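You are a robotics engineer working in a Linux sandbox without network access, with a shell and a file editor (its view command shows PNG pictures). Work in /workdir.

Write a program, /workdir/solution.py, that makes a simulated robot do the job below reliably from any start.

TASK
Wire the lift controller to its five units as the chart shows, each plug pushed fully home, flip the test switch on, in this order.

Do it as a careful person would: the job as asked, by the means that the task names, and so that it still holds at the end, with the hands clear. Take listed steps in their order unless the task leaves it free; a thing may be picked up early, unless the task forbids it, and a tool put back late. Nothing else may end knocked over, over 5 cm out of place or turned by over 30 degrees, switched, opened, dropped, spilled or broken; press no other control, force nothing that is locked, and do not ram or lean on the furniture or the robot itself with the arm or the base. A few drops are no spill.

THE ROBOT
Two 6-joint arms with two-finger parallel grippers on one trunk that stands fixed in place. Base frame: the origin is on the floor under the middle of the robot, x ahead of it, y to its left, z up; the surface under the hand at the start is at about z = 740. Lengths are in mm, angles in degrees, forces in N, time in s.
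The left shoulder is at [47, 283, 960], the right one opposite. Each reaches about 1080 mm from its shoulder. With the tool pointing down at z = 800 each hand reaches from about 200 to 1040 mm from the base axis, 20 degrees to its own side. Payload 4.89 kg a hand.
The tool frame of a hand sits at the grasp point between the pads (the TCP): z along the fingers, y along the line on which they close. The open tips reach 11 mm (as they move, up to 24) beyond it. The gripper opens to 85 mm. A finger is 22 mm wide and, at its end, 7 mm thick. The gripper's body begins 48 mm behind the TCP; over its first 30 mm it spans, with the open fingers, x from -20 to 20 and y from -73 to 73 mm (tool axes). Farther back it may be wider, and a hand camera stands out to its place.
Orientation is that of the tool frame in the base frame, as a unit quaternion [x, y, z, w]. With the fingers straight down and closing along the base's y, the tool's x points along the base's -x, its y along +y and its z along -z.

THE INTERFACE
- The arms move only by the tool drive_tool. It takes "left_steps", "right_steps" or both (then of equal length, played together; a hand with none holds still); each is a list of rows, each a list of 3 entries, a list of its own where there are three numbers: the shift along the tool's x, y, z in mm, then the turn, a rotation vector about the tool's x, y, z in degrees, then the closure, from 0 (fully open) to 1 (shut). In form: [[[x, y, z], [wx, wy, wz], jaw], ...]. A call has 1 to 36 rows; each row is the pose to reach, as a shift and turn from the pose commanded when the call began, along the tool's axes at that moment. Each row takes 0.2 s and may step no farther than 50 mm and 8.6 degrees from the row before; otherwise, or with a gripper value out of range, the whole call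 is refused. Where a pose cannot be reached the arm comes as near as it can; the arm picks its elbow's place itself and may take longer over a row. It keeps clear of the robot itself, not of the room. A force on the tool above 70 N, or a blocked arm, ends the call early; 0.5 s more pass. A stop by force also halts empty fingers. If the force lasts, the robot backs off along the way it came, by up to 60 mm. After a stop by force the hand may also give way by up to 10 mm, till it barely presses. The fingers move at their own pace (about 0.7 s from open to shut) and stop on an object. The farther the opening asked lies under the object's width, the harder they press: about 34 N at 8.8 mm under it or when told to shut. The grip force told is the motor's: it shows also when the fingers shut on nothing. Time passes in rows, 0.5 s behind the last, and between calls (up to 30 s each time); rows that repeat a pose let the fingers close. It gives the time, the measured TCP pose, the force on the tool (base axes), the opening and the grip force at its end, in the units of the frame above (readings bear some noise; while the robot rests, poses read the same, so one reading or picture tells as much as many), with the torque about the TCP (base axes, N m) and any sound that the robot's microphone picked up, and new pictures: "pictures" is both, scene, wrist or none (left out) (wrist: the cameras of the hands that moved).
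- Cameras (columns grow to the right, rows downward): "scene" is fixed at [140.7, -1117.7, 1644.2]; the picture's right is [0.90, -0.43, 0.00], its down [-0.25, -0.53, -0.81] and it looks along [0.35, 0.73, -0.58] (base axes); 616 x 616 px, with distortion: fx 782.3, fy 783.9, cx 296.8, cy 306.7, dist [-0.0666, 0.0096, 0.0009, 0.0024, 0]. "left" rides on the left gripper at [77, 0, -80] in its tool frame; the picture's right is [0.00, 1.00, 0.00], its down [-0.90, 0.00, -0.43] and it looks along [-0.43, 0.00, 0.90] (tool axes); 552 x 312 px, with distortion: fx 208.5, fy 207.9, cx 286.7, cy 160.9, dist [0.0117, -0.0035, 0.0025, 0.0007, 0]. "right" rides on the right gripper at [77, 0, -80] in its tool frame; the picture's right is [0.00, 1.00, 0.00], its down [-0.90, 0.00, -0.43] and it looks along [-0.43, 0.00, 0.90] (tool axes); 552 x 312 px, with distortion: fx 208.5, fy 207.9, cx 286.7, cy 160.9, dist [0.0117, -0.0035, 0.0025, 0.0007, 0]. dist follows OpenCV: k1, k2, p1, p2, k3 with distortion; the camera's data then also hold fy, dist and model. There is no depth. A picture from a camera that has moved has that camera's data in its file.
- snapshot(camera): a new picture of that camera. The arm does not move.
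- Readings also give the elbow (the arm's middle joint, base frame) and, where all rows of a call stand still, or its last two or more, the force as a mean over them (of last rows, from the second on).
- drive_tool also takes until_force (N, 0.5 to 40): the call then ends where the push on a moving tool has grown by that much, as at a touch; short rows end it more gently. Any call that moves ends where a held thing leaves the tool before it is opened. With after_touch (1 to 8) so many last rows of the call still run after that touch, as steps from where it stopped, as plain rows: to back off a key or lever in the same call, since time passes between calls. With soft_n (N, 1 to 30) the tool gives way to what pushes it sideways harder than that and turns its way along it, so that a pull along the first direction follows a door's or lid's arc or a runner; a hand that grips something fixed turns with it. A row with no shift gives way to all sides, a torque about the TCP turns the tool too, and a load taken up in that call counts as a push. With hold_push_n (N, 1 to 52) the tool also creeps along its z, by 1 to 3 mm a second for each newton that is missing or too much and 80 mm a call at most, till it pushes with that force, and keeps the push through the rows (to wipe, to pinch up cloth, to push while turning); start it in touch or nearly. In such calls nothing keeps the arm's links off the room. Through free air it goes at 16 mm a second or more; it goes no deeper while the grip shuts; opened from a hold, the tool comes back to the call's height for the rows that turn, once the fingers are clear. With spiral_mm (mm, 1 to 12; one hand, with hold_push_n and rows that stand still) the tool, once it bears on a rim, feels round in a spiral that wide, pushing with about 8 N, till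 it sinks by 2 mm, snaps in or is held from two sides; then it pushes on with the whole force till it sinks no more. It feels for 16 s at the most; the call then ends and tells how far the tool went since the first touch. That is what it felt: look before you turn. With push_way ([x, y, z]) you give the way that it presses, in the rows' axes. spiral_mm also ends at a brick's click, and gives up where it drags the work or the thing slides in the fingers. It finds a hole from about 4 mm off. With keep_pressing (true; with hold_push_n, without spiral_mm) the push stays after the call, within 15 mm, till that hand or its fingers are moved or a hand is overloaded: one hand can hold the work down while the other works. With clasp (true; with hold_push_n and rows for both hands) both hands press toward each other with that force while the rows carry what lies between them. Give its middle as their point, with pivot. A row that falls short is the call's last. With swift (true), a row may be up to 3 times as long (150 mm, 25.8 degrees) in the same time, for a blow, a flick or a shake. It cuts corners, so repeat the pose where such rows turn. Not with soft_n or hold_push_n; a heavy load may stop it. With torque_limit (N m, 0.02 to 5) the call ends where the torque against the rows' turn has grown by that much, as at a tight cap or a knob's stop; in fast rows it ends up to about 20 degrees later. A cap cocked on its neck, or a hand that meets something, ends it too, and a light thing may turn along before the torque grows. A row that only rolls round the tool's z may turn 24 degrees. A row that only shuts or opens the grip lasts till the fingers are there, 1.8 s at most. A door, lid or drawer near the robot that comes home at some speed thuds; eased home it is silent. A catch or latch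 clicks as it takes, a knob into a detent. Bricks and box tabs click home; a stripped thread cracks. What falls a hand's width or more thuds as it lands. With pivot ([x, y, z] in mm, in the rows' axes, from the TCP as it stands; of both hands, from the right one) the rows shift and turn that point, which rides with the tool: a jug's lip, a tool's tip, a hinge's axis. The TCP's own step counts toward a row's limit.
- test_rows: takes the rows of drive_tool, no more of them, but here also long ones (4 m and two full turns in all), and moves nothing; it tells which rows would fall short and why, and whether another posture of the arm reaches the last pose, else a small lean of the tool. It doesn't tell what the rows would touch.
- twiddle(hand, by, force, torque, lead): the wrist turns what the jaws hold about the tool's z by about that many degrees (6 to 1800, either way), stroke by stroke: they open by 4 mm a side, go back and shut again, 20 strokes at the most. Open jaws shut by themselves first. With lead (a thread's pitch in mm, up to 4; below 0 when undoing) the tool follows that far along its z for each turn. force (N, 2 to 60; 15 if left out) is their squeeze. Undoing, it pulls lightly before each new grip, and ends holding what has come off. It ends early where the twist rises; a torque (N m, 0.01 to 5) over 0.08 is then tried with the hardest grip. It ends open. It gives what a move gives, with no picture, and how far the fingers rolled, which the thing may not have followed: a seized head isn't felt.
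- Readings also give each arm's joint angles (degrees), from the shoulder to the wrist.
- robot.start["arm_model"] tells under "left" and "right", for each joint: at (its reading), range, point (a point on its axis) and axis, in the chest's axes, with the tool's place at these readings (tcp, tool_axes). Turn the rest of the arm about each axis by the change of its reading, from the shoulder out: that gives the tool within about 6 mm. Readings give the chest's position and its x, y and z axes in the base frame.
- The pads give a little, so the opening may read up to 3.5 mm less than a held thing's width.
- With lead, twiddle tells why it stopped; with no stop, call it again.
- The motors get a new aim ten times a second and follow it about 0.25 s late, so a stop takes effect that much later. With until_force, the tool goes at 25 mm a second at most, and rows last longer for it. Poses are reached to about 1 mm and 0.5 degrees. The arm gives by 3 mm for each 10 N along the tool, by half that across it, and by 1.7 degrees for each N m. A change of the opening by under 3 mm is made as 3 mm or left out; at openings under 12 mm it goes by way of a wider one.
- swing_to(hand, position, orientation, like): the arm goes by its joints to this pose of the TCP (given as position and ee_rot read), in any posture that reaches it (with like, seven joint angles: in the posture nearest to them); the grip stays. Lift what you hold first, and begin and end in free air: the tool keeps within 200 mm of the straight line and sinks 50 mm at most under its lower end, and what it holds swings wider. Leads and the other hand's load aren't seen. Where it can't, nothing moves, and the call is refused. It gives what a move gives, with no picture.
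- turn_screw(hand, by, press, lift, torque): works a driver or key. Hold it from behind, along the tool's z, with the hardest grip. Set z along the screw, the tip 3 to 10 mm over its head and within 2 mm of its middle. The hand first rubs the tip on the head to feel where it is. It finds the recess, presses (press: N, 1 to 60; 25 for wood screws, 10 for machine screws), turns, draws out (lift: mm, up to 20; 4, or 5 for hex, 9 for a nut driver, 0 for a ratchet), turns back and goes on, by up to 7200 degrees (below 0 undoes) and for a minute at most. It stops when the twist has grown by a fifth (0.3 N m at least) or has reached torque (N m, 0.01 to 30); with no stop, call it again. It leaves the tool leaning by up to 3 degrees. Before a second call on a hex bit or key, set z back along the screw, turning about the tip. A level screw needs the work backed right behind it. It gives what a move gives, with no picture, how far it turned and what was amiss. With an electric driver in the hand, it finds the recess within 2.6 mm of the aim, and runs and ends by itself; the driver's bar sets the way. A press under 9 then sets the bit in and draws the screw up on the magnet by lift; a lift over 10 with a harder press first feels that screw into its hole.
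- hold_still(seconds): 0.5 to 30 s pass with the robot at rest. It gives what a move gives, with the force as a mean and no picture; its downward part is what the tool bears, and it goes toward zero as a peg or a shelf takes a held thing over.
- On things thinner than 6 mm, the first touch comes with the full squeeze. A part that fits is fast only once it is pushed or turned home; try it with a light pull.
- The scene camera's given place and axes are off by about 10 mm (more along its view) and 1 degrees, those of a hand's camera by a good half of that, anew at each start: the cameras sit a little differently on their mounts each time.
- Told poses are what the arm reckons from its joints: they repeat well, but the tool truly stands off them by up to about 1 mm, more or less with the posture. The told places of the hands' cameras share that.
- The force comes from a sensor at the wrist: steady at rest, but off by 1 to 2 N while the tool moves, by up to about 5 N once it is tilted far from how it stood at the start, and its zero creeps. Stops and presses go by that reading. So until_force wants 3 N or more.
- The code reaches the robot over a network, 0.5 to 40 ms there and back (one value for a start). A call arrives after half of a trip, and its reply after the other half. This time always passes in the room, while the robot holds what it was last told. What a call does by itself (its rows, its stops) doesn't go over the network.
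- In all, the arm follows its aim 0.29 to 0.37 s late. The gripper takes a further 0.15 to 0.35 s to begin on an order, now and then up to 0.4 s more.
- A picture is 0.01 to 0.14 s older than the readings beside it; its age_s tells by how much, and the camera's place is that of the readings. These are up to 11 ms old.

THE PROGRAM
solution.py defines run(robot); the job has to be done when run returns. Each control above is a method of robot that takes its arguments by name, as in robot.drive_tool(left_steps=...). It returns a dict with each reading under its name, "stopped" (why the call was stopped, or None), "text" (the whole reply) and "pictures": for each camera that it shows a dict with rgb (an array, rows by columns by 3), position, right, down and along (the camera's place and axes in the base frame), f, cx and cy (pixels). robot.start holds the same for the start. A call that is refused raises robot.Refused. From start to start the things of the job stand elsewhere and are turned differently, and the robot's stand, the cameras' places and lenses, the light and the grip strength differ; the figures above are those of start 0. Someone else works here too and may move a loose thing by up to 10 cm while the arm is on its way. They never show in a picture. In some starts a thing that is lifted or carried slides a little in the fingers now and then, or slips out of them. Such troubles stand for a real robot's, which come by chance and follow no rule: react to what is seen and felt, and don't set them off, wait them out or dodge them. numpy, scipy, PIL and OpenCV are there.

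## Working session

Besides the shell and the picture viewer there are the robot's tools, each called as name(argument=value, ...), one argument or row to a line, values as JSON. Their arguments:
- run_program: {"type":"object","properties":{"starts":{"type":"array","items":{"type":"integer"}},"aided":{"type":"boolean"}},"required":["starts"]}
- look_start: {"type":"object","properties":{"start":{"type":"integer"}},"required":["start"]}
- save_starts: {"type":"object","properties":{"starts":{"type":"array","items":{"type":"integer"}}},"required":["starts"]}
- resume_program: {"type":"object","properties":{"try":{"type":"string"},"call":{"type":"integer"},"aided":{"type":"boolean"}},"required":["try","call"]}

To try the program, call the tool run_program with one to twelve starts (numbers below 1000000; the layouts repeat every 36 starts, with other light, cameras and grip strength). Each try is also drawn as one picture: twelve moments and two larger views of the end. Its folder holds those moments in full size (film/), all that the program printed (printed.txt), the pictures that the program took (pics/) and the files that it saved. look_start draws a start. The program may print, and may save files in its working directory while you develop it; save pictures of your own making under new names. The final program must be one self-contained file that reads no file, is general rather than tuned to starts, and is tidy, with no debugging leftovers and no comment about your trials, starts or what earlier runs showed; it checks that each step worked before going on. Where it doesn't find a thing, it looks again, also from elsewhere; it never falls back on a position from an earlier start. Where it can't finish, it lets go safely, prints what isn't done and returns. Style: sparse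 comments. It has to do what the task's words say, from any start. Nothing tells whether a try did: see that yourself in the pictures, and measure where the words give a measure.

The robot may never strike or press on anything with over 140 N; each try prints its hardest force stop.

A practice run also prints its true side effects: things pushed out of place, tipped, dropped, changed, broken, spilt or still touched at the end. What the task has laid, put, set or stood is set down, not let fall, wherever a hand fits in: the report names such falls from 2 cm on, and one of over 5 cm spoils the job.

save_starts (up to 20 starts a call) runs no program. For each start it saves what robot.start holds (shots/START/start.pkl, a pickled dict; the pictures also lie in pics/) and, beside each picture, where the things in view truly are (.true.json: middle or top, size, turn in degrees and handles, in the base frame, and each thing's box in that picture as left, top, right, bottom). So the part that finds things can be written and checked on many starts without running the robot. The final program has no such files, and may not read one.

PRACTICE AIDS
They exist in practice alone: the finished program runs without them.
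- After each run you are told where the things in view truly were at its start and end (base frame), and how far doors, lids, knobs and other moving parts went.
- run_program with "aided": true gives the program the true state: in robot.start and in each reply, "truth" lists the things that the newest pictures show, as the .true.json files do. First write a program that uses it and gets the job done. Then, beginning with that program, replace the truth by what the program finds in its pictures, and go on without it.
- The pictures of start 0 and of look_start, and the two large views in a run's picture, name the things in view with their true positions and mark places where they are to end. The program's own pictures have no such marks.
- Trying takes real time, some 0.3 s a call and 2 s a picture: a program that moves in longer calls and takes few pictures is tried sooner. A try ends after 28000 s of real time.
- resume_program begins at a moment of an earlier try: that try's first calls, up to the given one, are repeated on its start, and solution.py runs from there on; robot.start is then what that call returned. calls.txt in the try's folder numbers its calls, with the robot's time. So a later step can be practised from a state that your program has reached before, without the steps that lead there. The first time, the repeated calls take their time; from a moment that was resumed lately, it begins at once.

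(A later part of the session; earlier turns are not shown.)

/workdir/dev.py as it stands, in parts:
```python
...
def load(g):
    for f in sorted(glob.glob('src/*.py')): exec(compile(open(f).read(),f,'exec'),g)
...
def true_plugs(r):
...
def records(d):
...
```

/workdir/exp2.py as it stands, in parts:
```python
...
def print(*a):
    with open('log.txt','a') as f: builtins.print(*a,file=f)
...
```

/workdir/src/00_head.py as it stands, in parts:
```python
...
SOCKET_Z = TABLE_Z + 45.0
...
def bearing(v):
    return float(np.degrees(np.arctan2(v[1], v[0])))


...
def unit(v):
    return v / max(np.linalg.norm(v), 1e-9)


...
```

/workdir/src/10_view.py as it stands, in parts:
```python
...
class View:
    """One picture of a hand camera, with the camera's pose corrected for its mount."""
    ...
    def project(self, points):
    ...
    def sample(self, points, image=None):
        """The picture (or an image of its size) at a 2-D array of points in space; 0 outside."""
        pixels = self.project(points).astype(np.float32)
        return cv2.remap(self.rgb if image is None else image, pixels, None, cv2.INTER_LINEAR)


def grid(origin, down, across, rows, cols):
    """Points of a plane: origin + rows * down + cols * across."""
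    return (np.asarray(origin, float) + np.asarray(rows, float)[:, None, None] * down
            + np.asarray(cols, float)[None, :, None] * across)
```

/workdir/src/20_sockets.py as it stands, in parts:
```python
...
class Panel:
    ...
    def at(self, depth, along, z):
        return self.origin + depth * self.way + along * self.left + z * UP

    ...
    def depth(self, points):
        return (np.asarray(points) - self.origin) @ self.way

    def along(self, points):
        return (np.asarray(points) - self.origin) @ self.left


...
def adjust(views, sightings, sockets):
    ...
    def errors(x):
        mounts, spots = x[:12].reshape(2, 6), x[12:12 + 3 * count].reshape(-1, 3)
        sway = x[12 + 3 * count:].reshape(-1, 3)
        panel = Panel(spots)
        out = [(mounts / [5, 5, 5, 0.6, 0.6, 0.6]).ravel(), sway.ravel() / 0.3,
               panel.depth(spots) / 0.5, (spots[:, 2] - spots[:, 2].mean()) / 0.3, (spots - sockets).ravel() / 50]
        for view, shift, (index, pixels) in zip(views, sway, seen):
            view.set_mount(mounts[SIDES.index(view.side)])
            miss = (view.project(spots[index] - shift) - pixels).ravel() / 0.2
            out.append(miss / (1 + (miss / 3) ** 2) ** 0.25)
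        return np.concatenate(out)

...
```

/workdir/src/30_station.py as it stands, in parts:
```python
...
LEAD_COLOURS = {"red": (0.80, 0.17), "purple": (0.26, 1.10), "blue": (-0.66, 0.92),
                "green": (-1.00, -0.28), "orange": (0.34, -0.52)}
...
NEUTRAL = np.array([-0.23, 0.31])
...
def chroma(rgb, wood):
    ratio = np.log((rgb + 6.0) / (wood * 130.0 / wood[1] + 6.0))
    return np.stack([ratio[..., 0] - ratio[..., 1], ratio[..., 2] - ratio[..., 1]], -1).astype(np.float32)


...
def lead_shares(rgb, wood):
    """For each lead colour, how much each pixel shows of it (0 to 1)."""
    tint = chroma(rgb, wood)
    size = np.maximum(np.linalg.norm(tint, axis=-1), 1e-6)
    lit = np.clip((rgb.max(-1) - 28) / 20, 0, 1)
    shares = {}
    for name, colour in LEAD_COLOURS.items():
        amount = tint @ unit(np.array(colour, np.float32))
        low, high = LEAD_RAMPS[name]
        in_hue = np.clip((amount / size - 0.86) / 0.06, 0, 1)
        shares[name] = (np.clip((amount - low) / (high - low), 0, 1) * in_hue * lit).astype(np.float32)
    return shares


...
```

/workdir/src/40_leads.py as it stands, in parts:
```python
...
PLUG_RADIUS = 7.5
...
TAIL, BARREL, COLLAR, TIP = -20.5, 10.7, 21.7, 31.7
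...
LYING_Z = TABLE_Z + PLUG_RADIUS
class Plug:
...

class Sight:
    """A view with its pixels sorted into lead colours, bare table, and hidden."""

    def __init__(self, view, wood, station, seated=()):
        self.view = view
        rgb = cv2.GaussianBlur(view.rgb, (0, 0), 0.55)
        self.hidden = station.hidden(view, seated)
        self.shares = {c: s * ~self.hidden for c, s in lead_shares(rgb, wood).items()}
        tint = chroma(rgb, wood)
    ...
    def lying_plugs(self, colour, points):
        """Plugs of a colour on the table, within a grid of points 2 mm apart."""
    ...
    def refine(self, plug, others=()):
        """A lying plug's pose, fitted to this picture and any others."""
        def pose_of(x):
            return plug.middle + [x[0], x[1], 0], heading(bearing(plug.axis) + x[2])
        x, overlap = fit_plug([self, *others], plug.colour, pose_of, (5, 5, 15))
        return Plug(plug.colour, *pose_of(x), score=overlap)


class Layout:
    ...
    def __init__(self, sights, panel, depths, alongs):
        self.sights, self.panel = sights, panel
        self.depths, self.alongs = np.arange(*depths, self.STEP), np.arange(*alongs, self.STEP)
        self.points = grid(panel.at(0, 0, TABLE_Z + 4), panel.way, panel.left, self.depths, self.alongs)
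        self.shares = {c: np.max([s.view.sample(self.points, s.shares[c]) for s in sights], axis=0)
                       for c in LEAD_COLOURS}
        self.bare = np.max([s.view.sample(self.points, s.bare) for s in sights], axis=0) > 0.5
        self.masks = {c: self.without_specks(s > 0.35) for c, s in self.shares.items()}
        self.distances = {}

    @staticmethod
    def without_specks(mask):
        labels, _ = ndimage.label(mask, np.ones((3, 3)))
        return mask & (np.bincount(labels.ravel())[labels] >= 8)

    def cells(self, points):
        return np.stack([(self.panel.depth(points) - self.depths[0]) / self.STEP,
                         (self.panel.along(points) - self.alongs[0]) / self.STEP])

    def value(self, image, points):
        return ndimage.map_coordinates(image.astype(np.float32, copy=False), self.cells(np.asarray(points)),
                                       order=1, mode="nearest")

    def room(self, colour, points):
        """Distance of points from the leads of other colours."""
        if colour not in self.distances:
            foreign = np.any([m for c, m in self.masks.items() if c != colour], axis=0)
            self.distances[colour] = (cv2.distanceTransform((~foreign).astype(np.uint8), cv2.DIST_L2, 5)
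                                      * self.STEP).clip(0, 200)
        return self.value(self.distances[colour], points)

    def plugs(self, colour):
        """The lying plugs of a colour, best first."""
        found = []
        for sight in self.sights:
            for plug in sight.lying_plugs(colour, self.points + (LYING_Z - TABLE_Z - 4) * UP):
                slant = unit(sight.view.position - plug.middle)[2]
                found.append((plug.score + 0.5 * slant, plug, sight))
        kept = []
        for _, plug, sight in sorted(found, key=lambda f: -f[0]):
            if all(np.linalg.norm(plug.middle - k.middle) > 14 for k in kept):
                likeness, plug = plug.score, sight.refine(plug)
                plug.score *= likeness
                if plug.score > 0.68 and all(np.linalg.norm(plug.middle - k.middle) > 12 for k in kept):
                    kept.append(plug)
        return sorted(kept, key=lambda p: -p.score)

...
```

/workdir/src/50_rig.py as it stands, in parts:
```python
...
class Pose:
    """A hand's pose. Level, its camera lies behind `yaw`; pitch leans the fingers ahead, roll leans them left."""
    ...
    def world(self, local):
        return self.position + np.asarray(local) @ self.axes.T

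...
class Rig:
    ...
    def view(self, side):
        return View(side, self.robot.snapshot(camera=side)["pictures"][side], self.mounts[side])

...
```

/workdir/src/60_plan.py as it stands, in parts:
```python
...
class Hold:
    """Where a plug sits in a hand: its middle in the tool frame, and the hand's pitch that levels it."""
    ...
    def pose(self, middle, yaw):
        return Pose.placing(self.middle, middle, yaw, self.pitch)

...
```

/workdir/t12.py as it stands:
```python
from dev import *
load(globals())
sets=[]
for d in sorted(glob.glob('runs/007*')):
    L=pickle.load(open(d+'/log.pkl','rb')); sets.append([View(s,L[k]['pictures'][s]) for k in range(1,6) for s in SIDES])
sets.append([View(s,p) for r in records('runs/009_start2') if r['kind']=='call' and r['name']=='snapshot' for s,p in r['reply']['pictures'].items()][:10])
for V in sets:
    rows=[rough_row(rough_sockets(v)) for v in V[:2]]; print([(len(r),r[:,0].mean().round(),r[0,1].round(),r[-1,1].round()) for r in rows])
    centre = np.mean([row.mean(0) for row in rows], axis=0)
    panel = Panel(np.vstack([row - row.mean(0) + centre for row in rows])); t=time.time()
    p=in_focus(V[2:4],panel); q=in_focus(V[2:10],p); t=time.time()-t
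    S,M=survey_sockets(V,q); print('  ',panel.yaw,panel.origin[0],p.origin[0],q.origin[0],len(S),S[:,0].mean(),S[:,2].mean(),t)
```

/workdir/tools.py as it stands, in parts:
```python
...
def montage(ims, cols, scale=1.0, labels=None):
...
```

```bash
cd /workdir && cat > t13.py <<'EOF'
from dev import *
import sys
load(globals())
R=records(sys.argv[1]); ims=[]; lab=[]
setup=[r for r in R if r.get('tag')=='setup'][0]
for i,r in enumerate(R):
    if r.get('tag')=='inspect':
        snap=[q for q in R[:i] if q['kind']=='call' and q['name']=='snapshot'][-1]['reply']
        P=r['pose']; pose=Pose(P['position'],P['yaw'],P['pitch'],P['roll'])
        T=[p for p in true_plugs(snap) if p[0]==r['colour']]
        if not T: continue
        c,h,tilt=min(T,key=lambda p:np.linalg.norm(p[1]-pose.position))[1:]
        pr=Hold(r['prior']['middle'],r['prior']['pitch']); es=Hold(r['hold']['middle'],r['hold']['pitch'])
        f=lambda H:pose.world(H.middle+5.7*H.axis)-c
        el=lambda H:np.degrees(np.arcsin((pose.axes@H.axis)[2]))
        print(r['n'],r['side'],r['colour'],'prior err',f(pr),'%.0f'%el(pr),' est err',f(es),'%.0f'%el(es),' true tilt',tilt, None if h is None else np.degrees(np.arcsin(h[2])).round())
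        v=View(r['side'],snap['pictures'][r['side']],setup['mounts'][r['side']])
        u=v.project(pose.world([0,0,20])).astype(int); im=cv2.resize(v.rgb[u[1]-55:u[1]+45,u[0]-40:u[0]+40,::-1].astype(np.uint8),None,fx=3,fy=3,interpolation=cv2.INTER_CUBIC)
        for s in (TAIL,-BARREL,BARREL,COLLAR):
            q=(v.project(pose.world(pr.middle+s*pr.axis)+[0,0,7.5 if s!=TAIL else 3])-u+[40.5,55.5])*3; cv2.drawMarker(im,tuple(q.astype(int).tolist()),(0,255,255),0,7)
        ims.append(im); lab.append(r['n'])
cv2.imwrite('tmp/a.png',montage(ims[:24],8,1,lab))
EOF
python3 t13.py runs/010_start2 | head -40
```

```text
17 right purple prior err [-0.67  0.16 -0.  ] -0  est err [3.13 0.16 1.39] -11  true tilt 90 None
21 right purple prior err [-0.85 -0.61  1.95] -0  est err [-9.65 -0.57 -0.25] -10  true tilt 106 None
35 left purple prior err [ 2.03  0.26 -2.64] -0  est err [ 5.91  0.26 -0.79] -6  true tilt 97 None
39 left purple prior err [ 7.36  0.86 -0.85] 0  est err [ 3.6   0.86 -3.12] -4  true tilt 104 None
64 left green prior err [-1.03 -0.04  2.76] -0  est err [ 5.44 -0.04  6.49] 5  true tilt 90 None
68 left green prior err [14.31  0.48 14.84] 0  est err [22.69  0.51  7.31] -1  true tilt 16 -73.0
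92 left orange prior err [-2.37  0.31 -0.16] -0  est err [0.79 0.32 1.84] -14  true tilt 90 0.0
103 right green prior err [-0.7  -0.3  -0.46] -0  est err [ 3.43 -0.33  7.74] 13  true tilt 90 0.0
107 right green prior err [4.87 0.07 7.09] 0  est err [ 6.37  0.03 -3.57] -27  true tilt 77 -12.0
118 left purple prior err [-1.16  0.56  0.1 ] -0  est err [7.6  0.55 4.02] -10  true tilt 90 0.0
139 right blue prior err [-0.92  0.04 -1.1 ] -0  est err [ 4.05  0.04 -0.99] -12  true tilt 90 2.0
143 right blue prior err [ 6.8  -0.48 -0.72] -0  est err [-1.49 -0.47  0.  ] -1  true tilt 108 19.0
159 right blue prior err [-0.71 -0.06 -0.5 ] -0  est err [ 3.27 -0.08 -0.2 ] -12  true tilt 90 0.0
163 right blue prior err [ 4.44 -0.46 -0.39] -0  est err [-3.26 -0.46 -1.3 ] -4  true tilt 109 19.0
180 left blue prior err [-1.47  0.4   0.42] -0  est err [4.21 0.43 3.96] -7  true tilt 90 0.0
184 left blue prior err [4.95 0.07 8.5 ] 0  est err [ 1.52  0.06 11.37] 22  true tilt 93 2.0
201 left blue prior err [0.14 0.24 0.07] -0  est err [4.41 0.21 3.36] 4  true tilt 90 0.0
205 left blue prior err [5.43 0.23 2.6 ] -1  est err [ 1.25  0.22 -1.04] -18  true tilt 88 -2.0
223 right green prior err [-0.28  0.22  0.25] 0  est err [ 3.64  0.24 10.02] 26  true tilt 90 None
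262 left red prior err [-2.26  0.38  0.04] -0  est err [1.86 0.39 3.6 ] -12  true tilt 90 0.0
266 left red prior err [2.16 0.5  3.48] 0  est err [-2.73  0.49  9.92] 23  true tilt 102 12.0
283 right green prior err [ 6.19 -0.45 -3.77] -0  est err [ 5.25 -0.46 -2.17] 2  true tilt 91 None
287 right green prior err [ 4.69 -0.19 -1.98] 0  est err [ 3.5  -0.18 -1.42] -1  true tilt 90 None
316 left blue prior err [0.8  0.34 0.12] 0  est err [5.46 0.33 4.12] 10  true tilt 90 0.0
320 left blue prior err [6.2  0.59 1.43] 0  est err [ 2.09  0.57 -2.89] -16  true tilt 90 -2.0
337 right orange prior err [-1.91 -0.12 -0.18] -0  est err [ 5.3  -0.09 -2.32] 6  true tilt 90 None
350 right green prior err [ 0.35 -0.1  -0.05] -0  est err [ 4.19 -0.09  8.79] 20  true tilt 90 None
354 right green prior err [6.96 0.21 7.17] 0  est err [ 5.47  0.12 -4.23] -34  true tilt 70 None
371 right blue prior err [-0.86 -0.34 -0.24] -0  est err [ 3.28 -0.35  0.53] -10  true tilt 90 0.0
375 right blue prior err [ 4.5  -0.57  0.25] -0  est err [-5.17 -0.5   0.11] -5  true tilt 112 22.0
405 left purple prior err [ 1.06  0.16 -0.  ] -0  est err [6.85 0.17 3.52] -6  true tilt 90 0.0
409 left purple prior err [6.99 0.53 4.63] -0  est err [7.27 0.54 3.42] -3  true tilt 101 9.0
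427 left purple prior err [ 0.85 -0.04 -0.41] -0  est err [ 7.54 -0.06  2.51] -6  true tilt 90 0.0
431 left purple prior err [7.71 0.63 2.22] 0  est err [3.19 0.65 8.1 ] -4  true tilt 94 2.0
447 right blue prior err [0.37 0.1  0.2 ] 0  est err [2.65 0.1  0.59] -12  true tilt 90 0.0
451 right blue prior err [ 2.66 -0.56  1.3 ] -0  est err [ 5.68 -0.55  1.25] -0  true tilt 94 2.0
479 left purple prior err [ 0.47 -0.2   1.28] -0  est err [ 4.96 -0.25  7.18] 5  true tilt 90 -2.0
483 left purple prior err [5.16 0.05 5.47] 0  est err [ 3.29  0.03 -3.22] -21  true tilt 88 -2.0
501 left purple prior err [ 0.73 -0.02  0.3 ] -0  est err [ 7.8  -0.04  2.12] -9  true tilt 90 0.0
505 left purple prior err [ 7.58 -0.32  5.01] 0  est err [ 5.   -0.3   5.75] -2  true tilt 97 7.0
```

View /workdir/tmp/a.png

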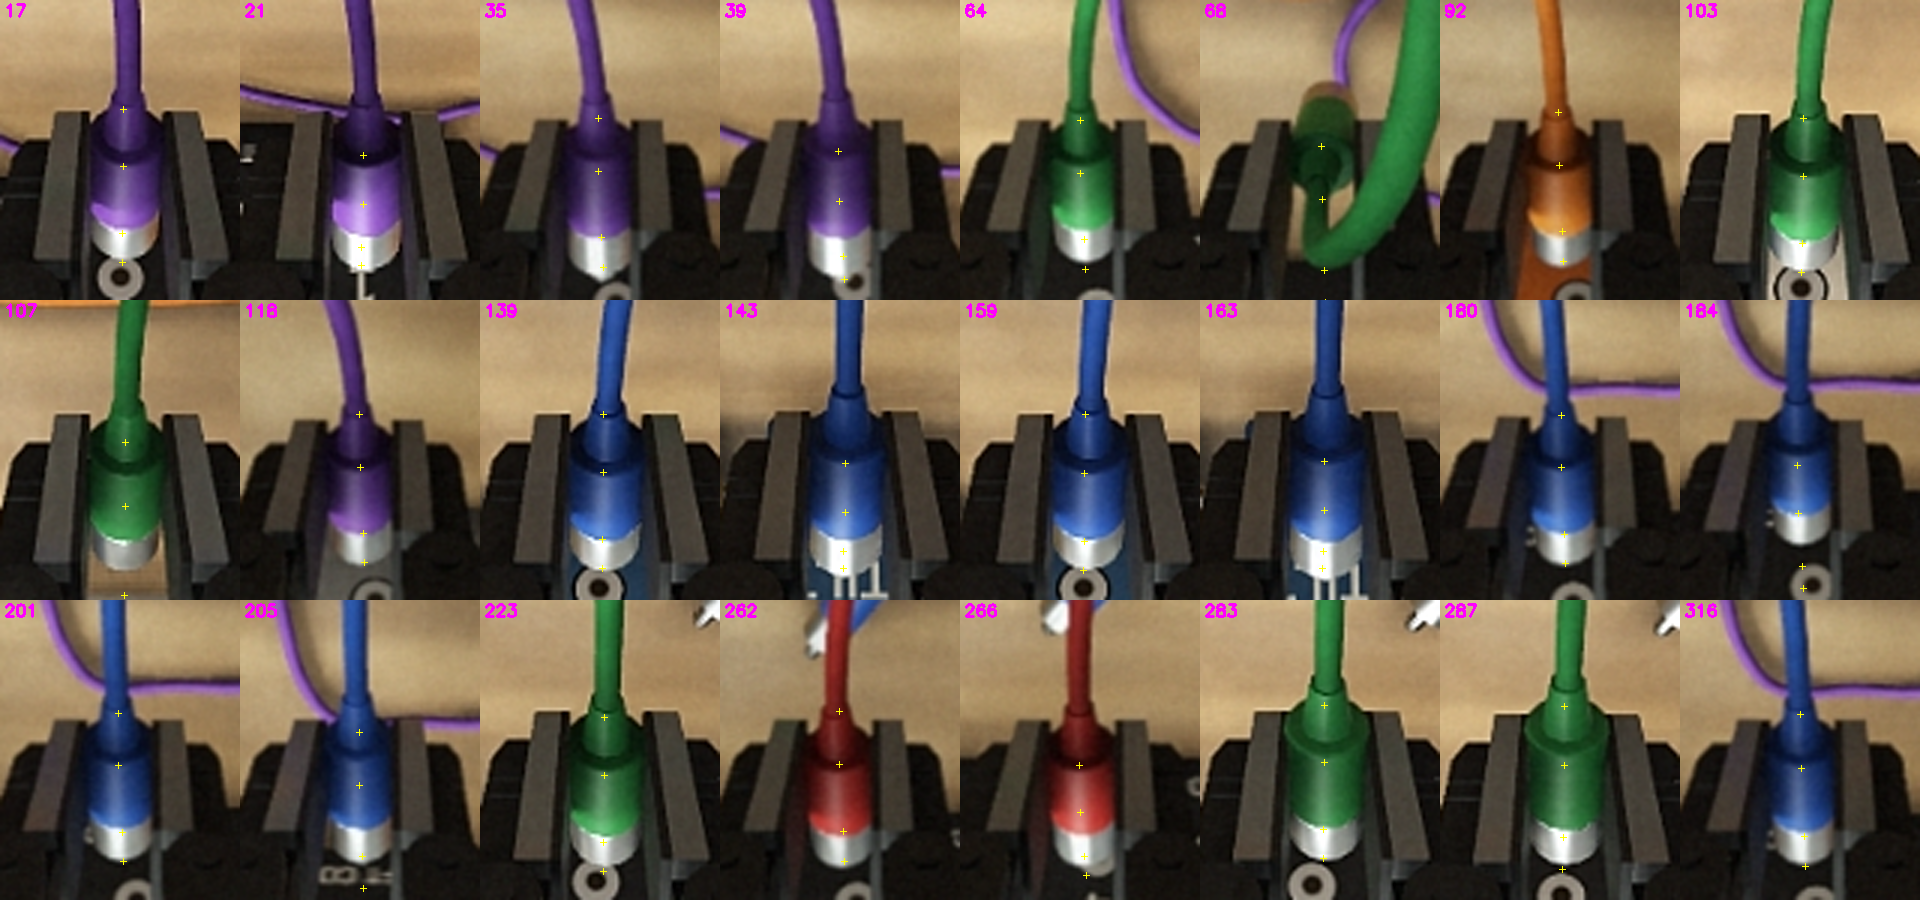

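```bash
cd /workdir && cat > pics.py <<'EOF'
from dev import *
import sys
R=records(sys.argv[1]); a,b=int(sys.argv[2]),int(sys.argv[3]); ims=[];lab=[]
for r in R:
    if r['kind']=='call' and r['name']=='snapshot' and a<=r['n']<=b:
        for s,p in r['reply']['pictures'].items(): ims.append(np.ascontiguousarray(p['rgb'][::-1,::-1,::-1])); lab.append(f"{r['n']} {s}")
cols=int(sys.argv[4]) if len(sys.argv)>4 else 3
cv2.imwrite('tmp/a.png',montage(ims,cols,min(1,3/cols),lab)); print(len(ims))
EOF
python3 pics.py runs/010_start2 255 276; grep -E "^\[(25[5-9]|26[0-9]|27[0-6]) " runs/010_start2/log.txt | grep -v clutter | cut -c1-170
```

```text
7
[255 919s] survey 
[255 919s]   option port 4 red 2.25 ('left', np.True_, np.float64(-0.33), array([90.33, 13.  ,  0.  ]), 28.0)
[255 919s]   option STOP red 2.25 ('right', np.True_, np.float64(-0.4), array([-76.89,  13.  ,   0.  ]), 28.0)
[255 919s]   option port 1 purple 2.81 ('right', np.True_, np.float64(0.62), array([168.18,  13.  ,   0.  ]), 22)
[255 919s]   option port 2 blue 2.32 ('left', np.True_, np.float64(-0.09), array([-33.97,  13.  ,   0.  ]), 28.0)
[255 919s]   option TILT blue 2.95 ('right', np.True_, np.float64(-0.4), array([-47.71,  13.  ,   0.  ]), 28.0)
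[255 919s]   option port 5 green 2.29 ('right', np.True_, np.float64(-0.09), array([10.58, 13.  ,  0.  ]), 28.0)
[255 919s]   option port 3 orange 2.35 ('right', np.True_, np.float64(-0.11), array([-52.12,  13.  ,   0.  ]), 28.0)
[255 919s] === doing port 4 red left plug
[257 926s] close-up [(array([530.49, 403.35, 747.5 ]), 90, np.float64(1.67))]
[260 930s] lowered 0.34 [-1.39  0.   20.34] 3.66 [89.87 13.07 -0.39]
[261 933s] gripped 14.8 34.0
[262 954s]    >> ['heard: thud']
[262 954s] carried True 14.8 [-0.9  0.9  0.5]
[262 954s] inspect [ 4.21  4.7  11.29] 0.81
[264 966s]    >> ['the left tool went since the first touch: [1.8, 2.4, 0.6]', 'stopped in row 3 (left hand): it sank and bears again, or is held from two sides; the comm
[264 966s] pushed port 4 [-4.67  1.64  0.49] [-2.8 -0.7  1. ] 14.8
[266 973s] carried True 14.8 [-0.3  0.3  0.6]
[266 973s] inspect [ -4.45   4.25 -22.59] 0.83
[268 997s]    >> ['the left tool went since the first touch: [0.0, -2.5, 5.0]']
[268 997s] pushed port 4 [-8.04 -1.9   4.88] [-10.2   3.8   1.7] 14.8
[269 998s] lay down [580.61 122.15 759.37] [-0.    1.77  0.  ]
[270 1010s] carried True 14.8 [-1.1  1.3  0.8]
[273 1014s]    >> ['heard: thud, thud']
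[276 1021s] survey 
[276 1021s]   option port 1 purple 2.75 ('right', np.True_, np.float64(0.57), array([167.38,  13.  ,   0.  ]), 22)
[276 1021s]   option port 2 blue 2.31 ('left', np.True_, np.float64(-0.09), array([-34.57,  13.  ,   0.  ]), 28.0)
[276 1021s]   option TILT blue 2.99 ('right', np.True_, np.float64(-0.4), array([-31.11,  13.  ,   0.  ]), 28.0)
[276 1021s]   option port 5 green 2.3 ('right', np.True_, np.float64(-0.09), array([10.87, 13.  ,  0.  ]), 28.0)
[276 1021s]   option port 3 orange 2.35 ('right', np.True_, np.float64(-0.11), array([-52.97,  13.  ,   0.  ]), 28.0)
[276 1021s] === doing port 5 green right plug
```

View /workdir/tmp/a.png

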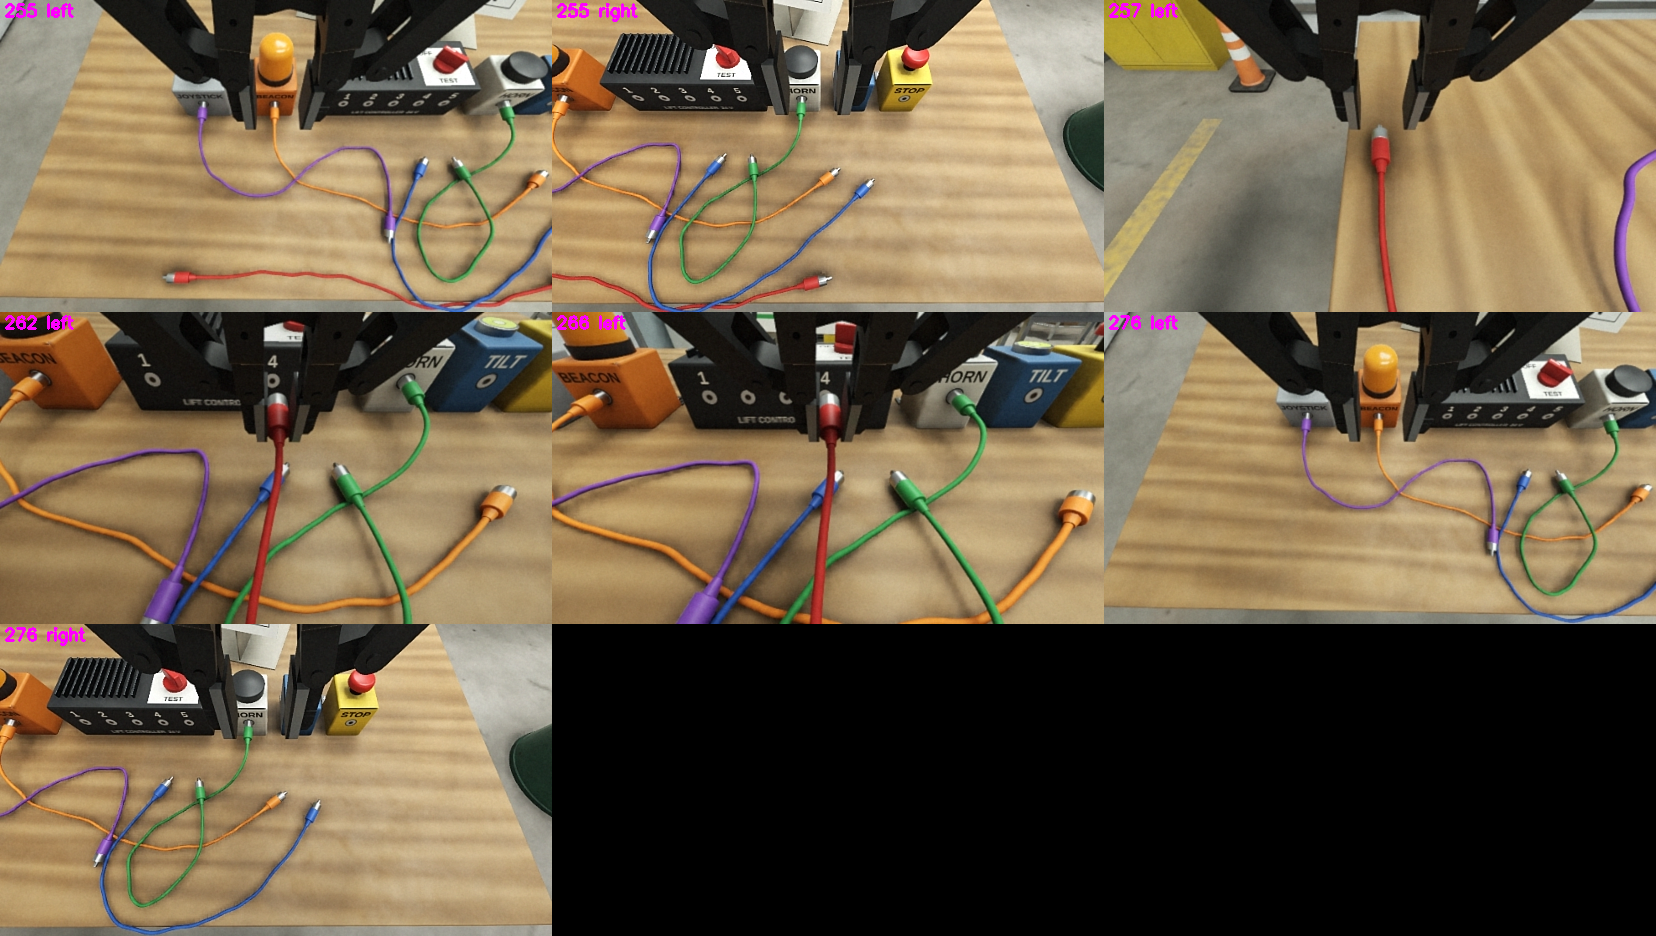

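View /workdir/runs/010_start2/film.png

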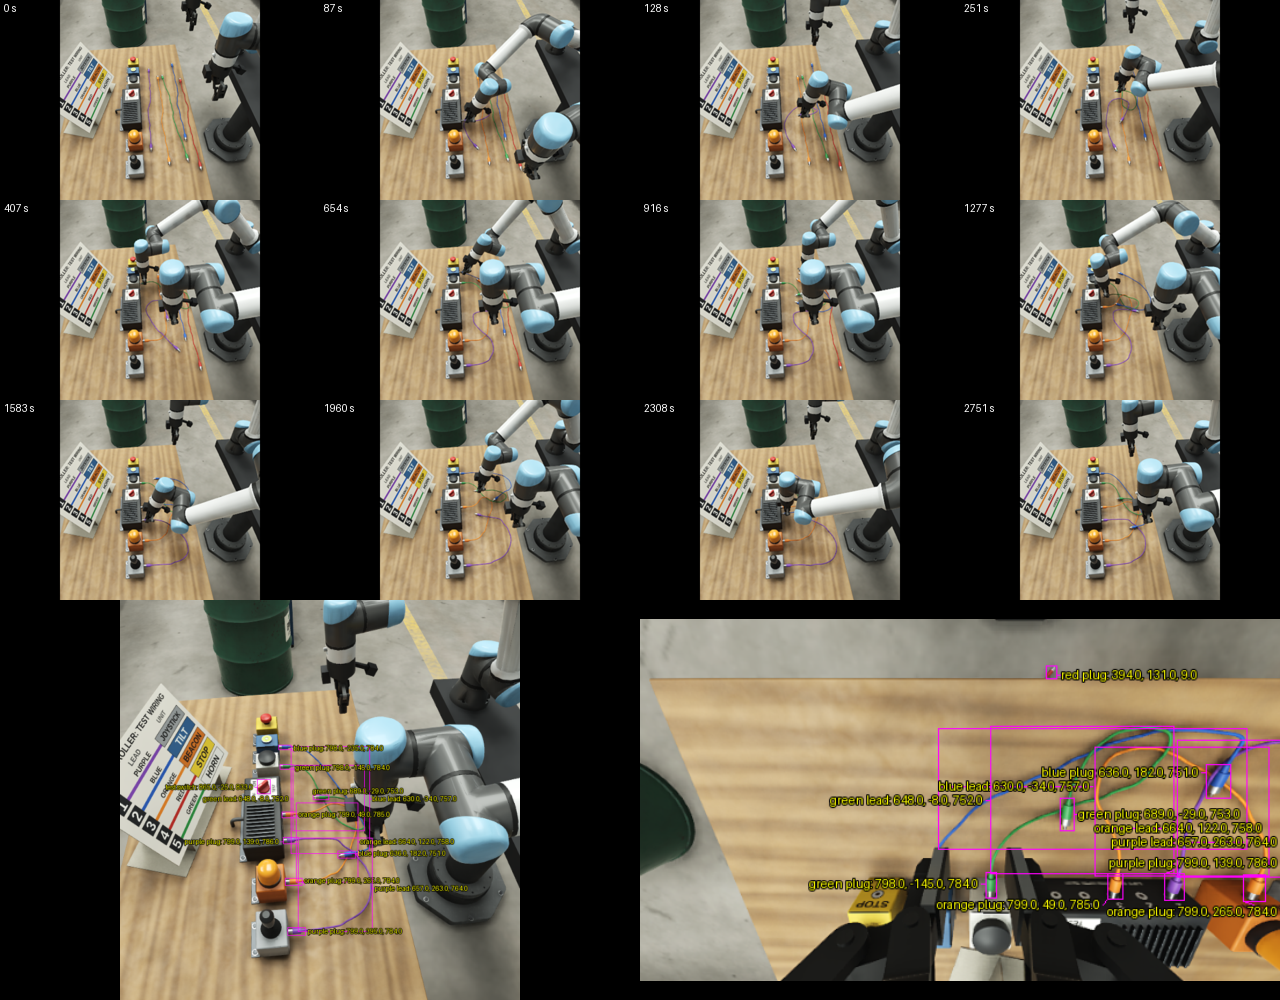

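```bash
cd /workdir && cat >> dev.py <<'EOF'
def bench(g,R):
    """station, wood, mounts rebuilt from a run's records"""
    s=[r for r in R if r.get('tag')=='setup'][0]
    st=g['Station'].__new__(g['Station']); P=np.array(s['points']); st.panel=g['Panel'](P); st.boxes=s['station']; st.ports=P[::2]; st.middle=float(st.panel.along(P[4]))
    return st,s['wood'],s['mounts']
def snaps(R): return [r for r in R if r['kind']=='call' and r['name']=='snapshot']
EOF
cat > t14.py <<'EOF'
from dev import *
import sys
load(globals())
R=records(sys.argv[1]); st,wood,M=bench(globals(),R); ims=[]
for r in snaps(R):
    if r['n'] in map(int,sys.argv[3:]):
        for s,p in r['reply']['pictures'].items():
            v=View(s,p,M[s]); S=Sight(v,wood[s],st); c=sys.argv[2]
            ims+=[np.ascontiguousarray(p['rgb'][:,:,::-1]),(np.dstack([S.metal,S.shares[c],S.bare*.4])*255).astype(np.uint8)]
            pts=grid([0,0,LYING_Z],[1,0,0],[0,1,0],np.arange(480,830,2),np.arange(-500,500,2))
            print(r['n'],s,wood[s],[(q.middle,round(bearing(q.axis)),round(q.score,2),round(S.refine(q).score,2),S.refine(q).middle) for q in S.lying_plugs(c,pts)],[(q[1]-5.7*q[2]) for q in true_plugs(r['reply']) if q[0]==c and q[2] is not None])
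cv2.imwrite('tmp/a.png',montage(ims,2,1.5))
EOF
python3 t14.py runs/010_start2 orange 51 87; grep -n "close-up \[\]" runs/010_start2/log.txt
```

```text
51 right [185.6  154.59 113.83] [(array([ 686. , -210. ,  747.5]), -88, np.float32(1.09), np.float64(0.8), array([ 686.86, -211.03,  747.5 ]))] [array([ 687.  , -213.3 ,  747.76]), array([686.  , 363.3 , 747.76])]
87 left [172.46 144.23 101.99] [(array([686. , 360. , 747.5]), 88, np.float32(1.21), np.float64(0.89), array([685.41, 360.6 , 747.5 ])), (array([686. , 366. , 747.5]), 88, np.float32(1.8), np.float64(0.89), array([685.41, 360.63, 747.5 ])), (array([494. , 504. , 747.5]), 120, np.float32(1.21), np.float64(0.65), array([499.66, 497.67, 747.5 ]))] [array([ 687.  , -214.3 ,  747.76]), array([686.  , 363.3 , 747.76])]
134:[51 201s] close-up []
167:[55 212s] close-up []
```

View /workdir/tmp/a.png

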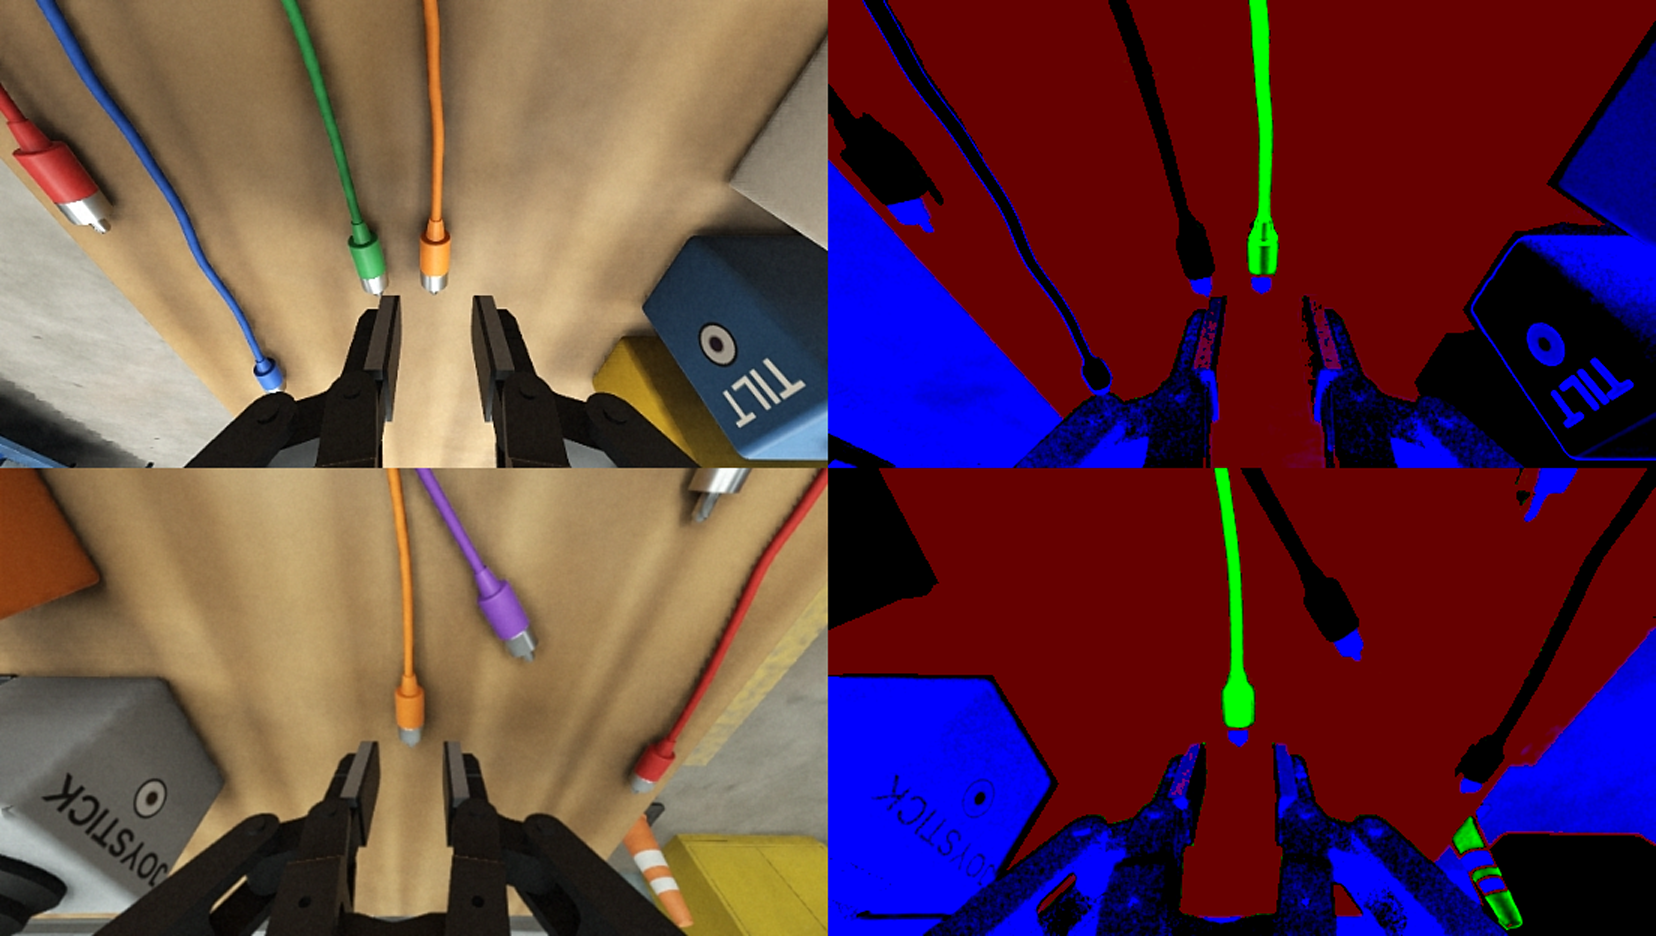

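```bash
cd /workdir && python3 - <<'EOF'
p='src/30_station.py'; s=open(p).read()
s=s.replace('''    shares = {}
    for name, colour in LEAD_COLOURS.items():''','''    gloss = rgb.max(-1) > min(1.12 * wood.max(), 235)
    disc = cv2.getStructuringElement(cv2.MORPH_ELLIPSE, (11, 11))
    shares = {}
    for name, colour in LEAD_COLOURS.items():''')
s=s.replace('''        shares[name] = (np.clip((amount - low) / (high - low), 0, 1) * in_hue * lit).astype(np.float32)
''','''        share = (np.clip((amount - low) / (high - low), 0, 1) * in_hue * lit).astype(np.float32)
        shares[name] = np.where(gloss & (amount > 0.3 * low), cv2.morphologyEx(share, cv2.MORPH_CLOSE, disc), share)
''')
open(p,'w').write(s)
p='src/40_leads.py'; s=open(p).read()
s=s.replace('''class Sight:''','''def barrel_end(view, wood, plug):
    """How far ahead of its expected place a plug's coloured barrel meets the collar; None if that does not show."""
    step, width = 0.25, 10
    facing = view.position - plug.middle
    facing = unit(facing - plug.axis * (facing @ plug.axis))
    turns = np.radians([-40, -25, 0, 25, 40])[:, None]
    skin = PLUG_RADIUS * (np.cos(turns) * facing + np.sin(turns) * np.cross(plug.axis, facing))
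    marks = np.arange(BARREL - 15, BARREL + 13, step)
    rgb = view.sample(plug.at(marks)[:, None] + skin)
    hue = unit(np.array(LEAD_COLOURS[plug.colour]) - NEUTRAL)
    amount = np.clip((chroma(rgb, wood) - NEUTRAL) @ hue, 0, 0.9).mean(1)
    drop = np.convolve(amount, np.repeat([-1.0, 1.0], width) / width, "valid")
    best = int(np.argmax(drop))
    if drop[best] < 0.15 or amount[max(best - width, 0):best + width].mean() < 0.45:
        return None
    return float(marks[best + width] - step / 2 - BARREL)


class Sight:''')
s=s.replace('''        self.shares = {c: np.max([s.view.sample(self.points, s.shares[c]) for s in sights], axis=0)
                       for c in LEAD_COLOURS}
        self.bare = np.max([s.view.sample(self.points, s.bare) for s in sights], axis=0) > 0.5
''','''        self.bare = np.max([s.view.sample(self.points, s.bare) for s in sights], axis=0) > 0.5
        self.table = self.table_top()
        self.shares = {c: np.max([s.view.sample(self.points, s.shares[c]) for s in sights], axis=0) * self.table
                       for c in LEAD_COLOURS}
''')
s=s.replace('''    @staticmethod
    def without_specks''','''    def table_top(self):
        """The outline round the large stretches of wood, and a little more."""
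        labels, _ = ndimage.label(cv2.erode(self.bare.astype(np.uint8), np.ones((5, 5), np.uint8)))
        sizes = np.bincount(labels.ravel())
        cells = np.argwhere((labels > 0) & (sizes[labels] > 0.15 * sizes[1:].max(initial=0)))
        mask = np.zeros(labels.shape, np.uint8)
        if len(cells):
            cv2.fillConvexPoly(mask, cv2.convexHull(cells[:, ::-1].astype(np.int32)), 1)
        return cv2.dilate(mask, np.ones((13, 13), np.uint8)) > 0

    @staticmethod
    def without_specks''')
s=s.replace('''            self.distances[colour] = (cv2.distanceTransform((~foreign).astype(np.uint8), cv2.DIST_L2, 5)
                                      * self.STEP).clip(0, 200)''','''            cells = cv2.distanceTransform((~foreign).astype(np.uint8), cv2.DIST_L2, 5)
            self.distances[colour] = cells.clip(0, 100) * self.STEP''')
s=s.replace('''    def plugs(self, colour):
        """The lying plugs of a colour, best first."""
        found = []''','''    def plugs(self, colour, floor=0.68):
        """The lying plugs of a colour, best first."""
        found = []''')
s=s.replace('''                found.append((plug.score + 0.5 * slant, plug, sight))
''','''                if self.value(self.table, plug.middle[None])[0] > 0.5:
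                    found.append((plug.score + 0.5 * slant, plug, sight))
''').replace("plug.score > 0.68 and","plug.score > floor and")
open(p,'w').write(s)
p='src/20_sockets.py'; s=open(p).read()
s=s.replace("(spots[:, 2] - spots[:, 2].mean()) / 0.3,","(spots[:, 2] - SOCKET_Z) / 0.3,")
open(p,'w').write(s)
EOF
python3 t14.py runs/010_start2 orange 51 87; python3 t12.py | grep -v np.fl
cat > t15.py <<'EOF'
from dev import *
import sys
load(globals())
R=records(sys.argv[1]); st,wood,M=bench(globals(),R); E={}
for i,r in enumerate(R):
    if r['kind']=='call' and r['name']=='snapshot' and r['n']>9:
        (s,p),=r['reply']['pictures'].items(); v=View(s,p,M[s])
        for col,c,h,tilt in true_plugs(r['reply']):
            seated=abs(st.panel.depth(c)+16)<2.5 and abs(c[2]-785)<3
            if seated: h=st.panel.way
            if h is None: continue
            d=np.linalg.norm(c-v.position); kind='seat' if seated else 'hand' if d<150 else 'lying'
            u=v.project(c)
            if d>220 or abs(u[0]-280)>(150 if seated else 40): continue
            E.setdefault((kind,col),[]).append(barrel_end(v,wood[s],Plug(col,c-5.7*h,h)))
for k in sorted(E): print(k,' '.join('None' if e is None else '%.1f'%e for e in E[k]))
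EOF
python3 t15.py runs/010_start2
```

```text
51 right [185.6  154.59 113.83] [(array([ 686. , -214. ,  747.5]), -88, np.float32(1.73), np.float64(0.9), array([ 686.87, -211.04,  747.5 ]))] [array([ 687.  , -213.3 ,  747.76]), array([686.  , 363.3 , 747.76])]
87 left [172.46 144.23 101.99] [(array([686. , 360. , 747.5]), 88, np.float32(1.21), np.float64(0.89), array([685.4 , 360.62, 747.5 ])), (array([686. , 366. , 747.5]), 88, np.float32(1.8), np.float64(0.89), array([685.41, 360.64, 747.5 ])), (array([494. , 504. , 747.5]), 120, np.float32(1.25), np.float64(0.66), array([499.21, 498.22, 747.5 ]))] [array([ 687.  , -214.3 ,  747.76]), array([686.  , 363.3 , 747.76])]
   -0.2993950397742009 764.7633563814165 763.2176877568496 764.9442982624696 10 764.2728893219736 784.9943259452396 3.8228774070739746
   -0.10650813604305505 870.6429329687156 862.15654533613 862.4018533231184 10 863.8820730098298 784.9880139619779 3.9225783348083496
   0.7145968052198532 771.0162482707121 770.384620214953 771.5248652306926 10 764.7948065108321 784.9813571754682 3.840352773666382
   -0.19012939687584177 761.0169870781032 769.7267121941887 767.6557917063188 10 764.7828343356953 784.9922953527027 3.9080629348754883
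   1.320908545267217 826.2248366267105 819.347130927132 817.9383160566746 10 814.684292918834 784.9995594160075 3.905327081680298
   -1.688592721226466 824.8671920759047 821.5813616063084 817.9900584899046 10 814.6535608190652 784.9903886334278 3.7636783123016357
   -0.6484611275106023 805.9270740927452 810.994065108031 815.5607863098854 10 815.0443160583989 784.9847460705397 3.7785983085632324
('hand', 'blue') None -2.6 -1.9 -2.6 -2.1 -1.4 -2.1 -1.4 -0.9 -0.9 -0.9 -2.6 -1.9 -1.9 -4.1 -1.6 -2.1 -2.6 -1.4 -0.9 -1.4
('hand', 'green') -1.4 -2.4 -2.1
('hand', 'orange') -1.1
('hand', 'purple') -0.9 -0.9 -0.4 -1.1 -0.4 -1.1 -1.9 -0.6 -0.9 -1.1 -2.6 -0.1 -0.4
('hand', 'red') -0.6 -1.1
('lying', 'blue') None -1.1 -1.1 -2.1 0.1 -2.4 None None -0.6 -0.6 -1.4 -1.9 -1.4 -9.9 -2.4 -1.9 -1.9 -2.1 -1.1
('lying', 'green') -0.9 -0.6 -1.1 -1.6
('lying', 'orange') -1.9 -1.9 -1.9 -2.6 -1.6
('lying', 'purple') -0.6 -2.4 -1.9 -0.4 -0.1 -0.1 -0.4 -0.4 -0.4 -0.6 -0.6 -0.4 -0.4 -1.4 -1.1 -0.1 -0.9 -0.1 -0.6 -0.1 -3.6 -0.1 0.4
('lying', 'red') None -1.9
('seat', 'blue') -0.4
('seat', 'green') -0.9 -0.1
('seat', 'orange') -0.4 -0.1 -3.1 None 1.6 None -0.4 0.1
('seat', 'purple') -0.9 -0.4
```

```bash
cd /workdir && python3 - <<'EOF'
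p='src/40_leads.py'; s=open(p).read()
a=s.index('def barrel_end'); b=s.index('class Sight:')
s=s[:a]+'''def barrel_end(view, wood, plug):
    """How far ahead of its expected place a plug's coloured barrel meets the collar; None if that does not show."""
    step = 0.2
    facing = view.position - plug.middle
    facing = unit(facing - plug.axis * (facing @ plug.axis))
    turns = np.radians([-36, -18, 0, 18, 36])[:, None]
    skin = PLUG_RADIUS * (np.cos(turns) * facing + np.sin(turns) * np.cross(plug.axis, facing))
    marks = np.arange(-16, 14, step)
    white = wood * np.exp([NEUTRAL[0], 0, NEUTRAL[1]])
    rgb = view.sample(plug.at(BARREL + marks)[:, None] + skin).mean(1) / white
    own = np.exp(np.insert(np.array(LEAD_COLOURS[plug.colour]) - NEUTRAL, 1, 0))
    amount = rgb @ unit(own - own.mean())
    share = amount / (rgb.mean(1) + 0.1)
    fall = -ndimage.gaussian_filter1d(amount, 0.6 / step, order=1)
    before, after = (ndimage.uniform_filter1d(share, 25, origin=o) for o in (12, -12))
    fall *= (before > 0.22) & (after < 0.62 * before) & (np.abs(marks + 1) < 12)
    return float(marks[np.argmax(fall)]) if fall.max() > 0 else None


'''+s[b:]
open(p,'w').write(s)
EOF
python3 t15.py runs/010_start2
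```

```text
('hand', 'blue') None -2.6 -1.8 -2.2 -1.8 -1.0 -1.6 -1.0 -0.4 -0.2 -0.4 -2.4 -1.8 -1.8 -3.8 -1.0 -1.6 -2.2 -0.8 -0.6 -1.0
('hand', 'green') -0.4 -2.2 -2.0
('hand', 'orange') -0.8
('hand', 'purple') -0.6 -0.8 -0.2 -0.8 -0.0 -0.4 -1.4 -0.4 -0.8 -0.6 -2.0 -0.0 -0.0
('hand', 'red') -0.6 -1.0
('lying', 'blue') None -0.8 -0.8 -1.6 0.2 -2.2 -12.8 None -0.4 -0.2 -1.2 -1.6 -1.0 -8.2 -2.0 -1.4 -1.4 -1.8 -0.6
('lying', 'green') -0.6 -0.6 -0.8 -1.4
('lying', 'orange') -2.0 -1.6 -1.8 -2.2 -1.4
('lying', 'purple') -0.2 -2.2 -1.8 -0.4 -0.2 -0.0 -0.4 -0.4 -0.4 -0.6 -0.4 -0.4 -0.0 -1.2 -1.2 -0.0 11.0 -0.2 10.8 6.8 2.2 -0.0 0.6
('lying', 'red') None -2.0
('seat', 'blue') -0.4
('seat', 'green') -0.6 -0.2
('seat', 'orange') 0.2 -0.6 -6.8 None 0.8 None -0.6 -0.0
('seat', 'purple') -0.6 -0.6
```

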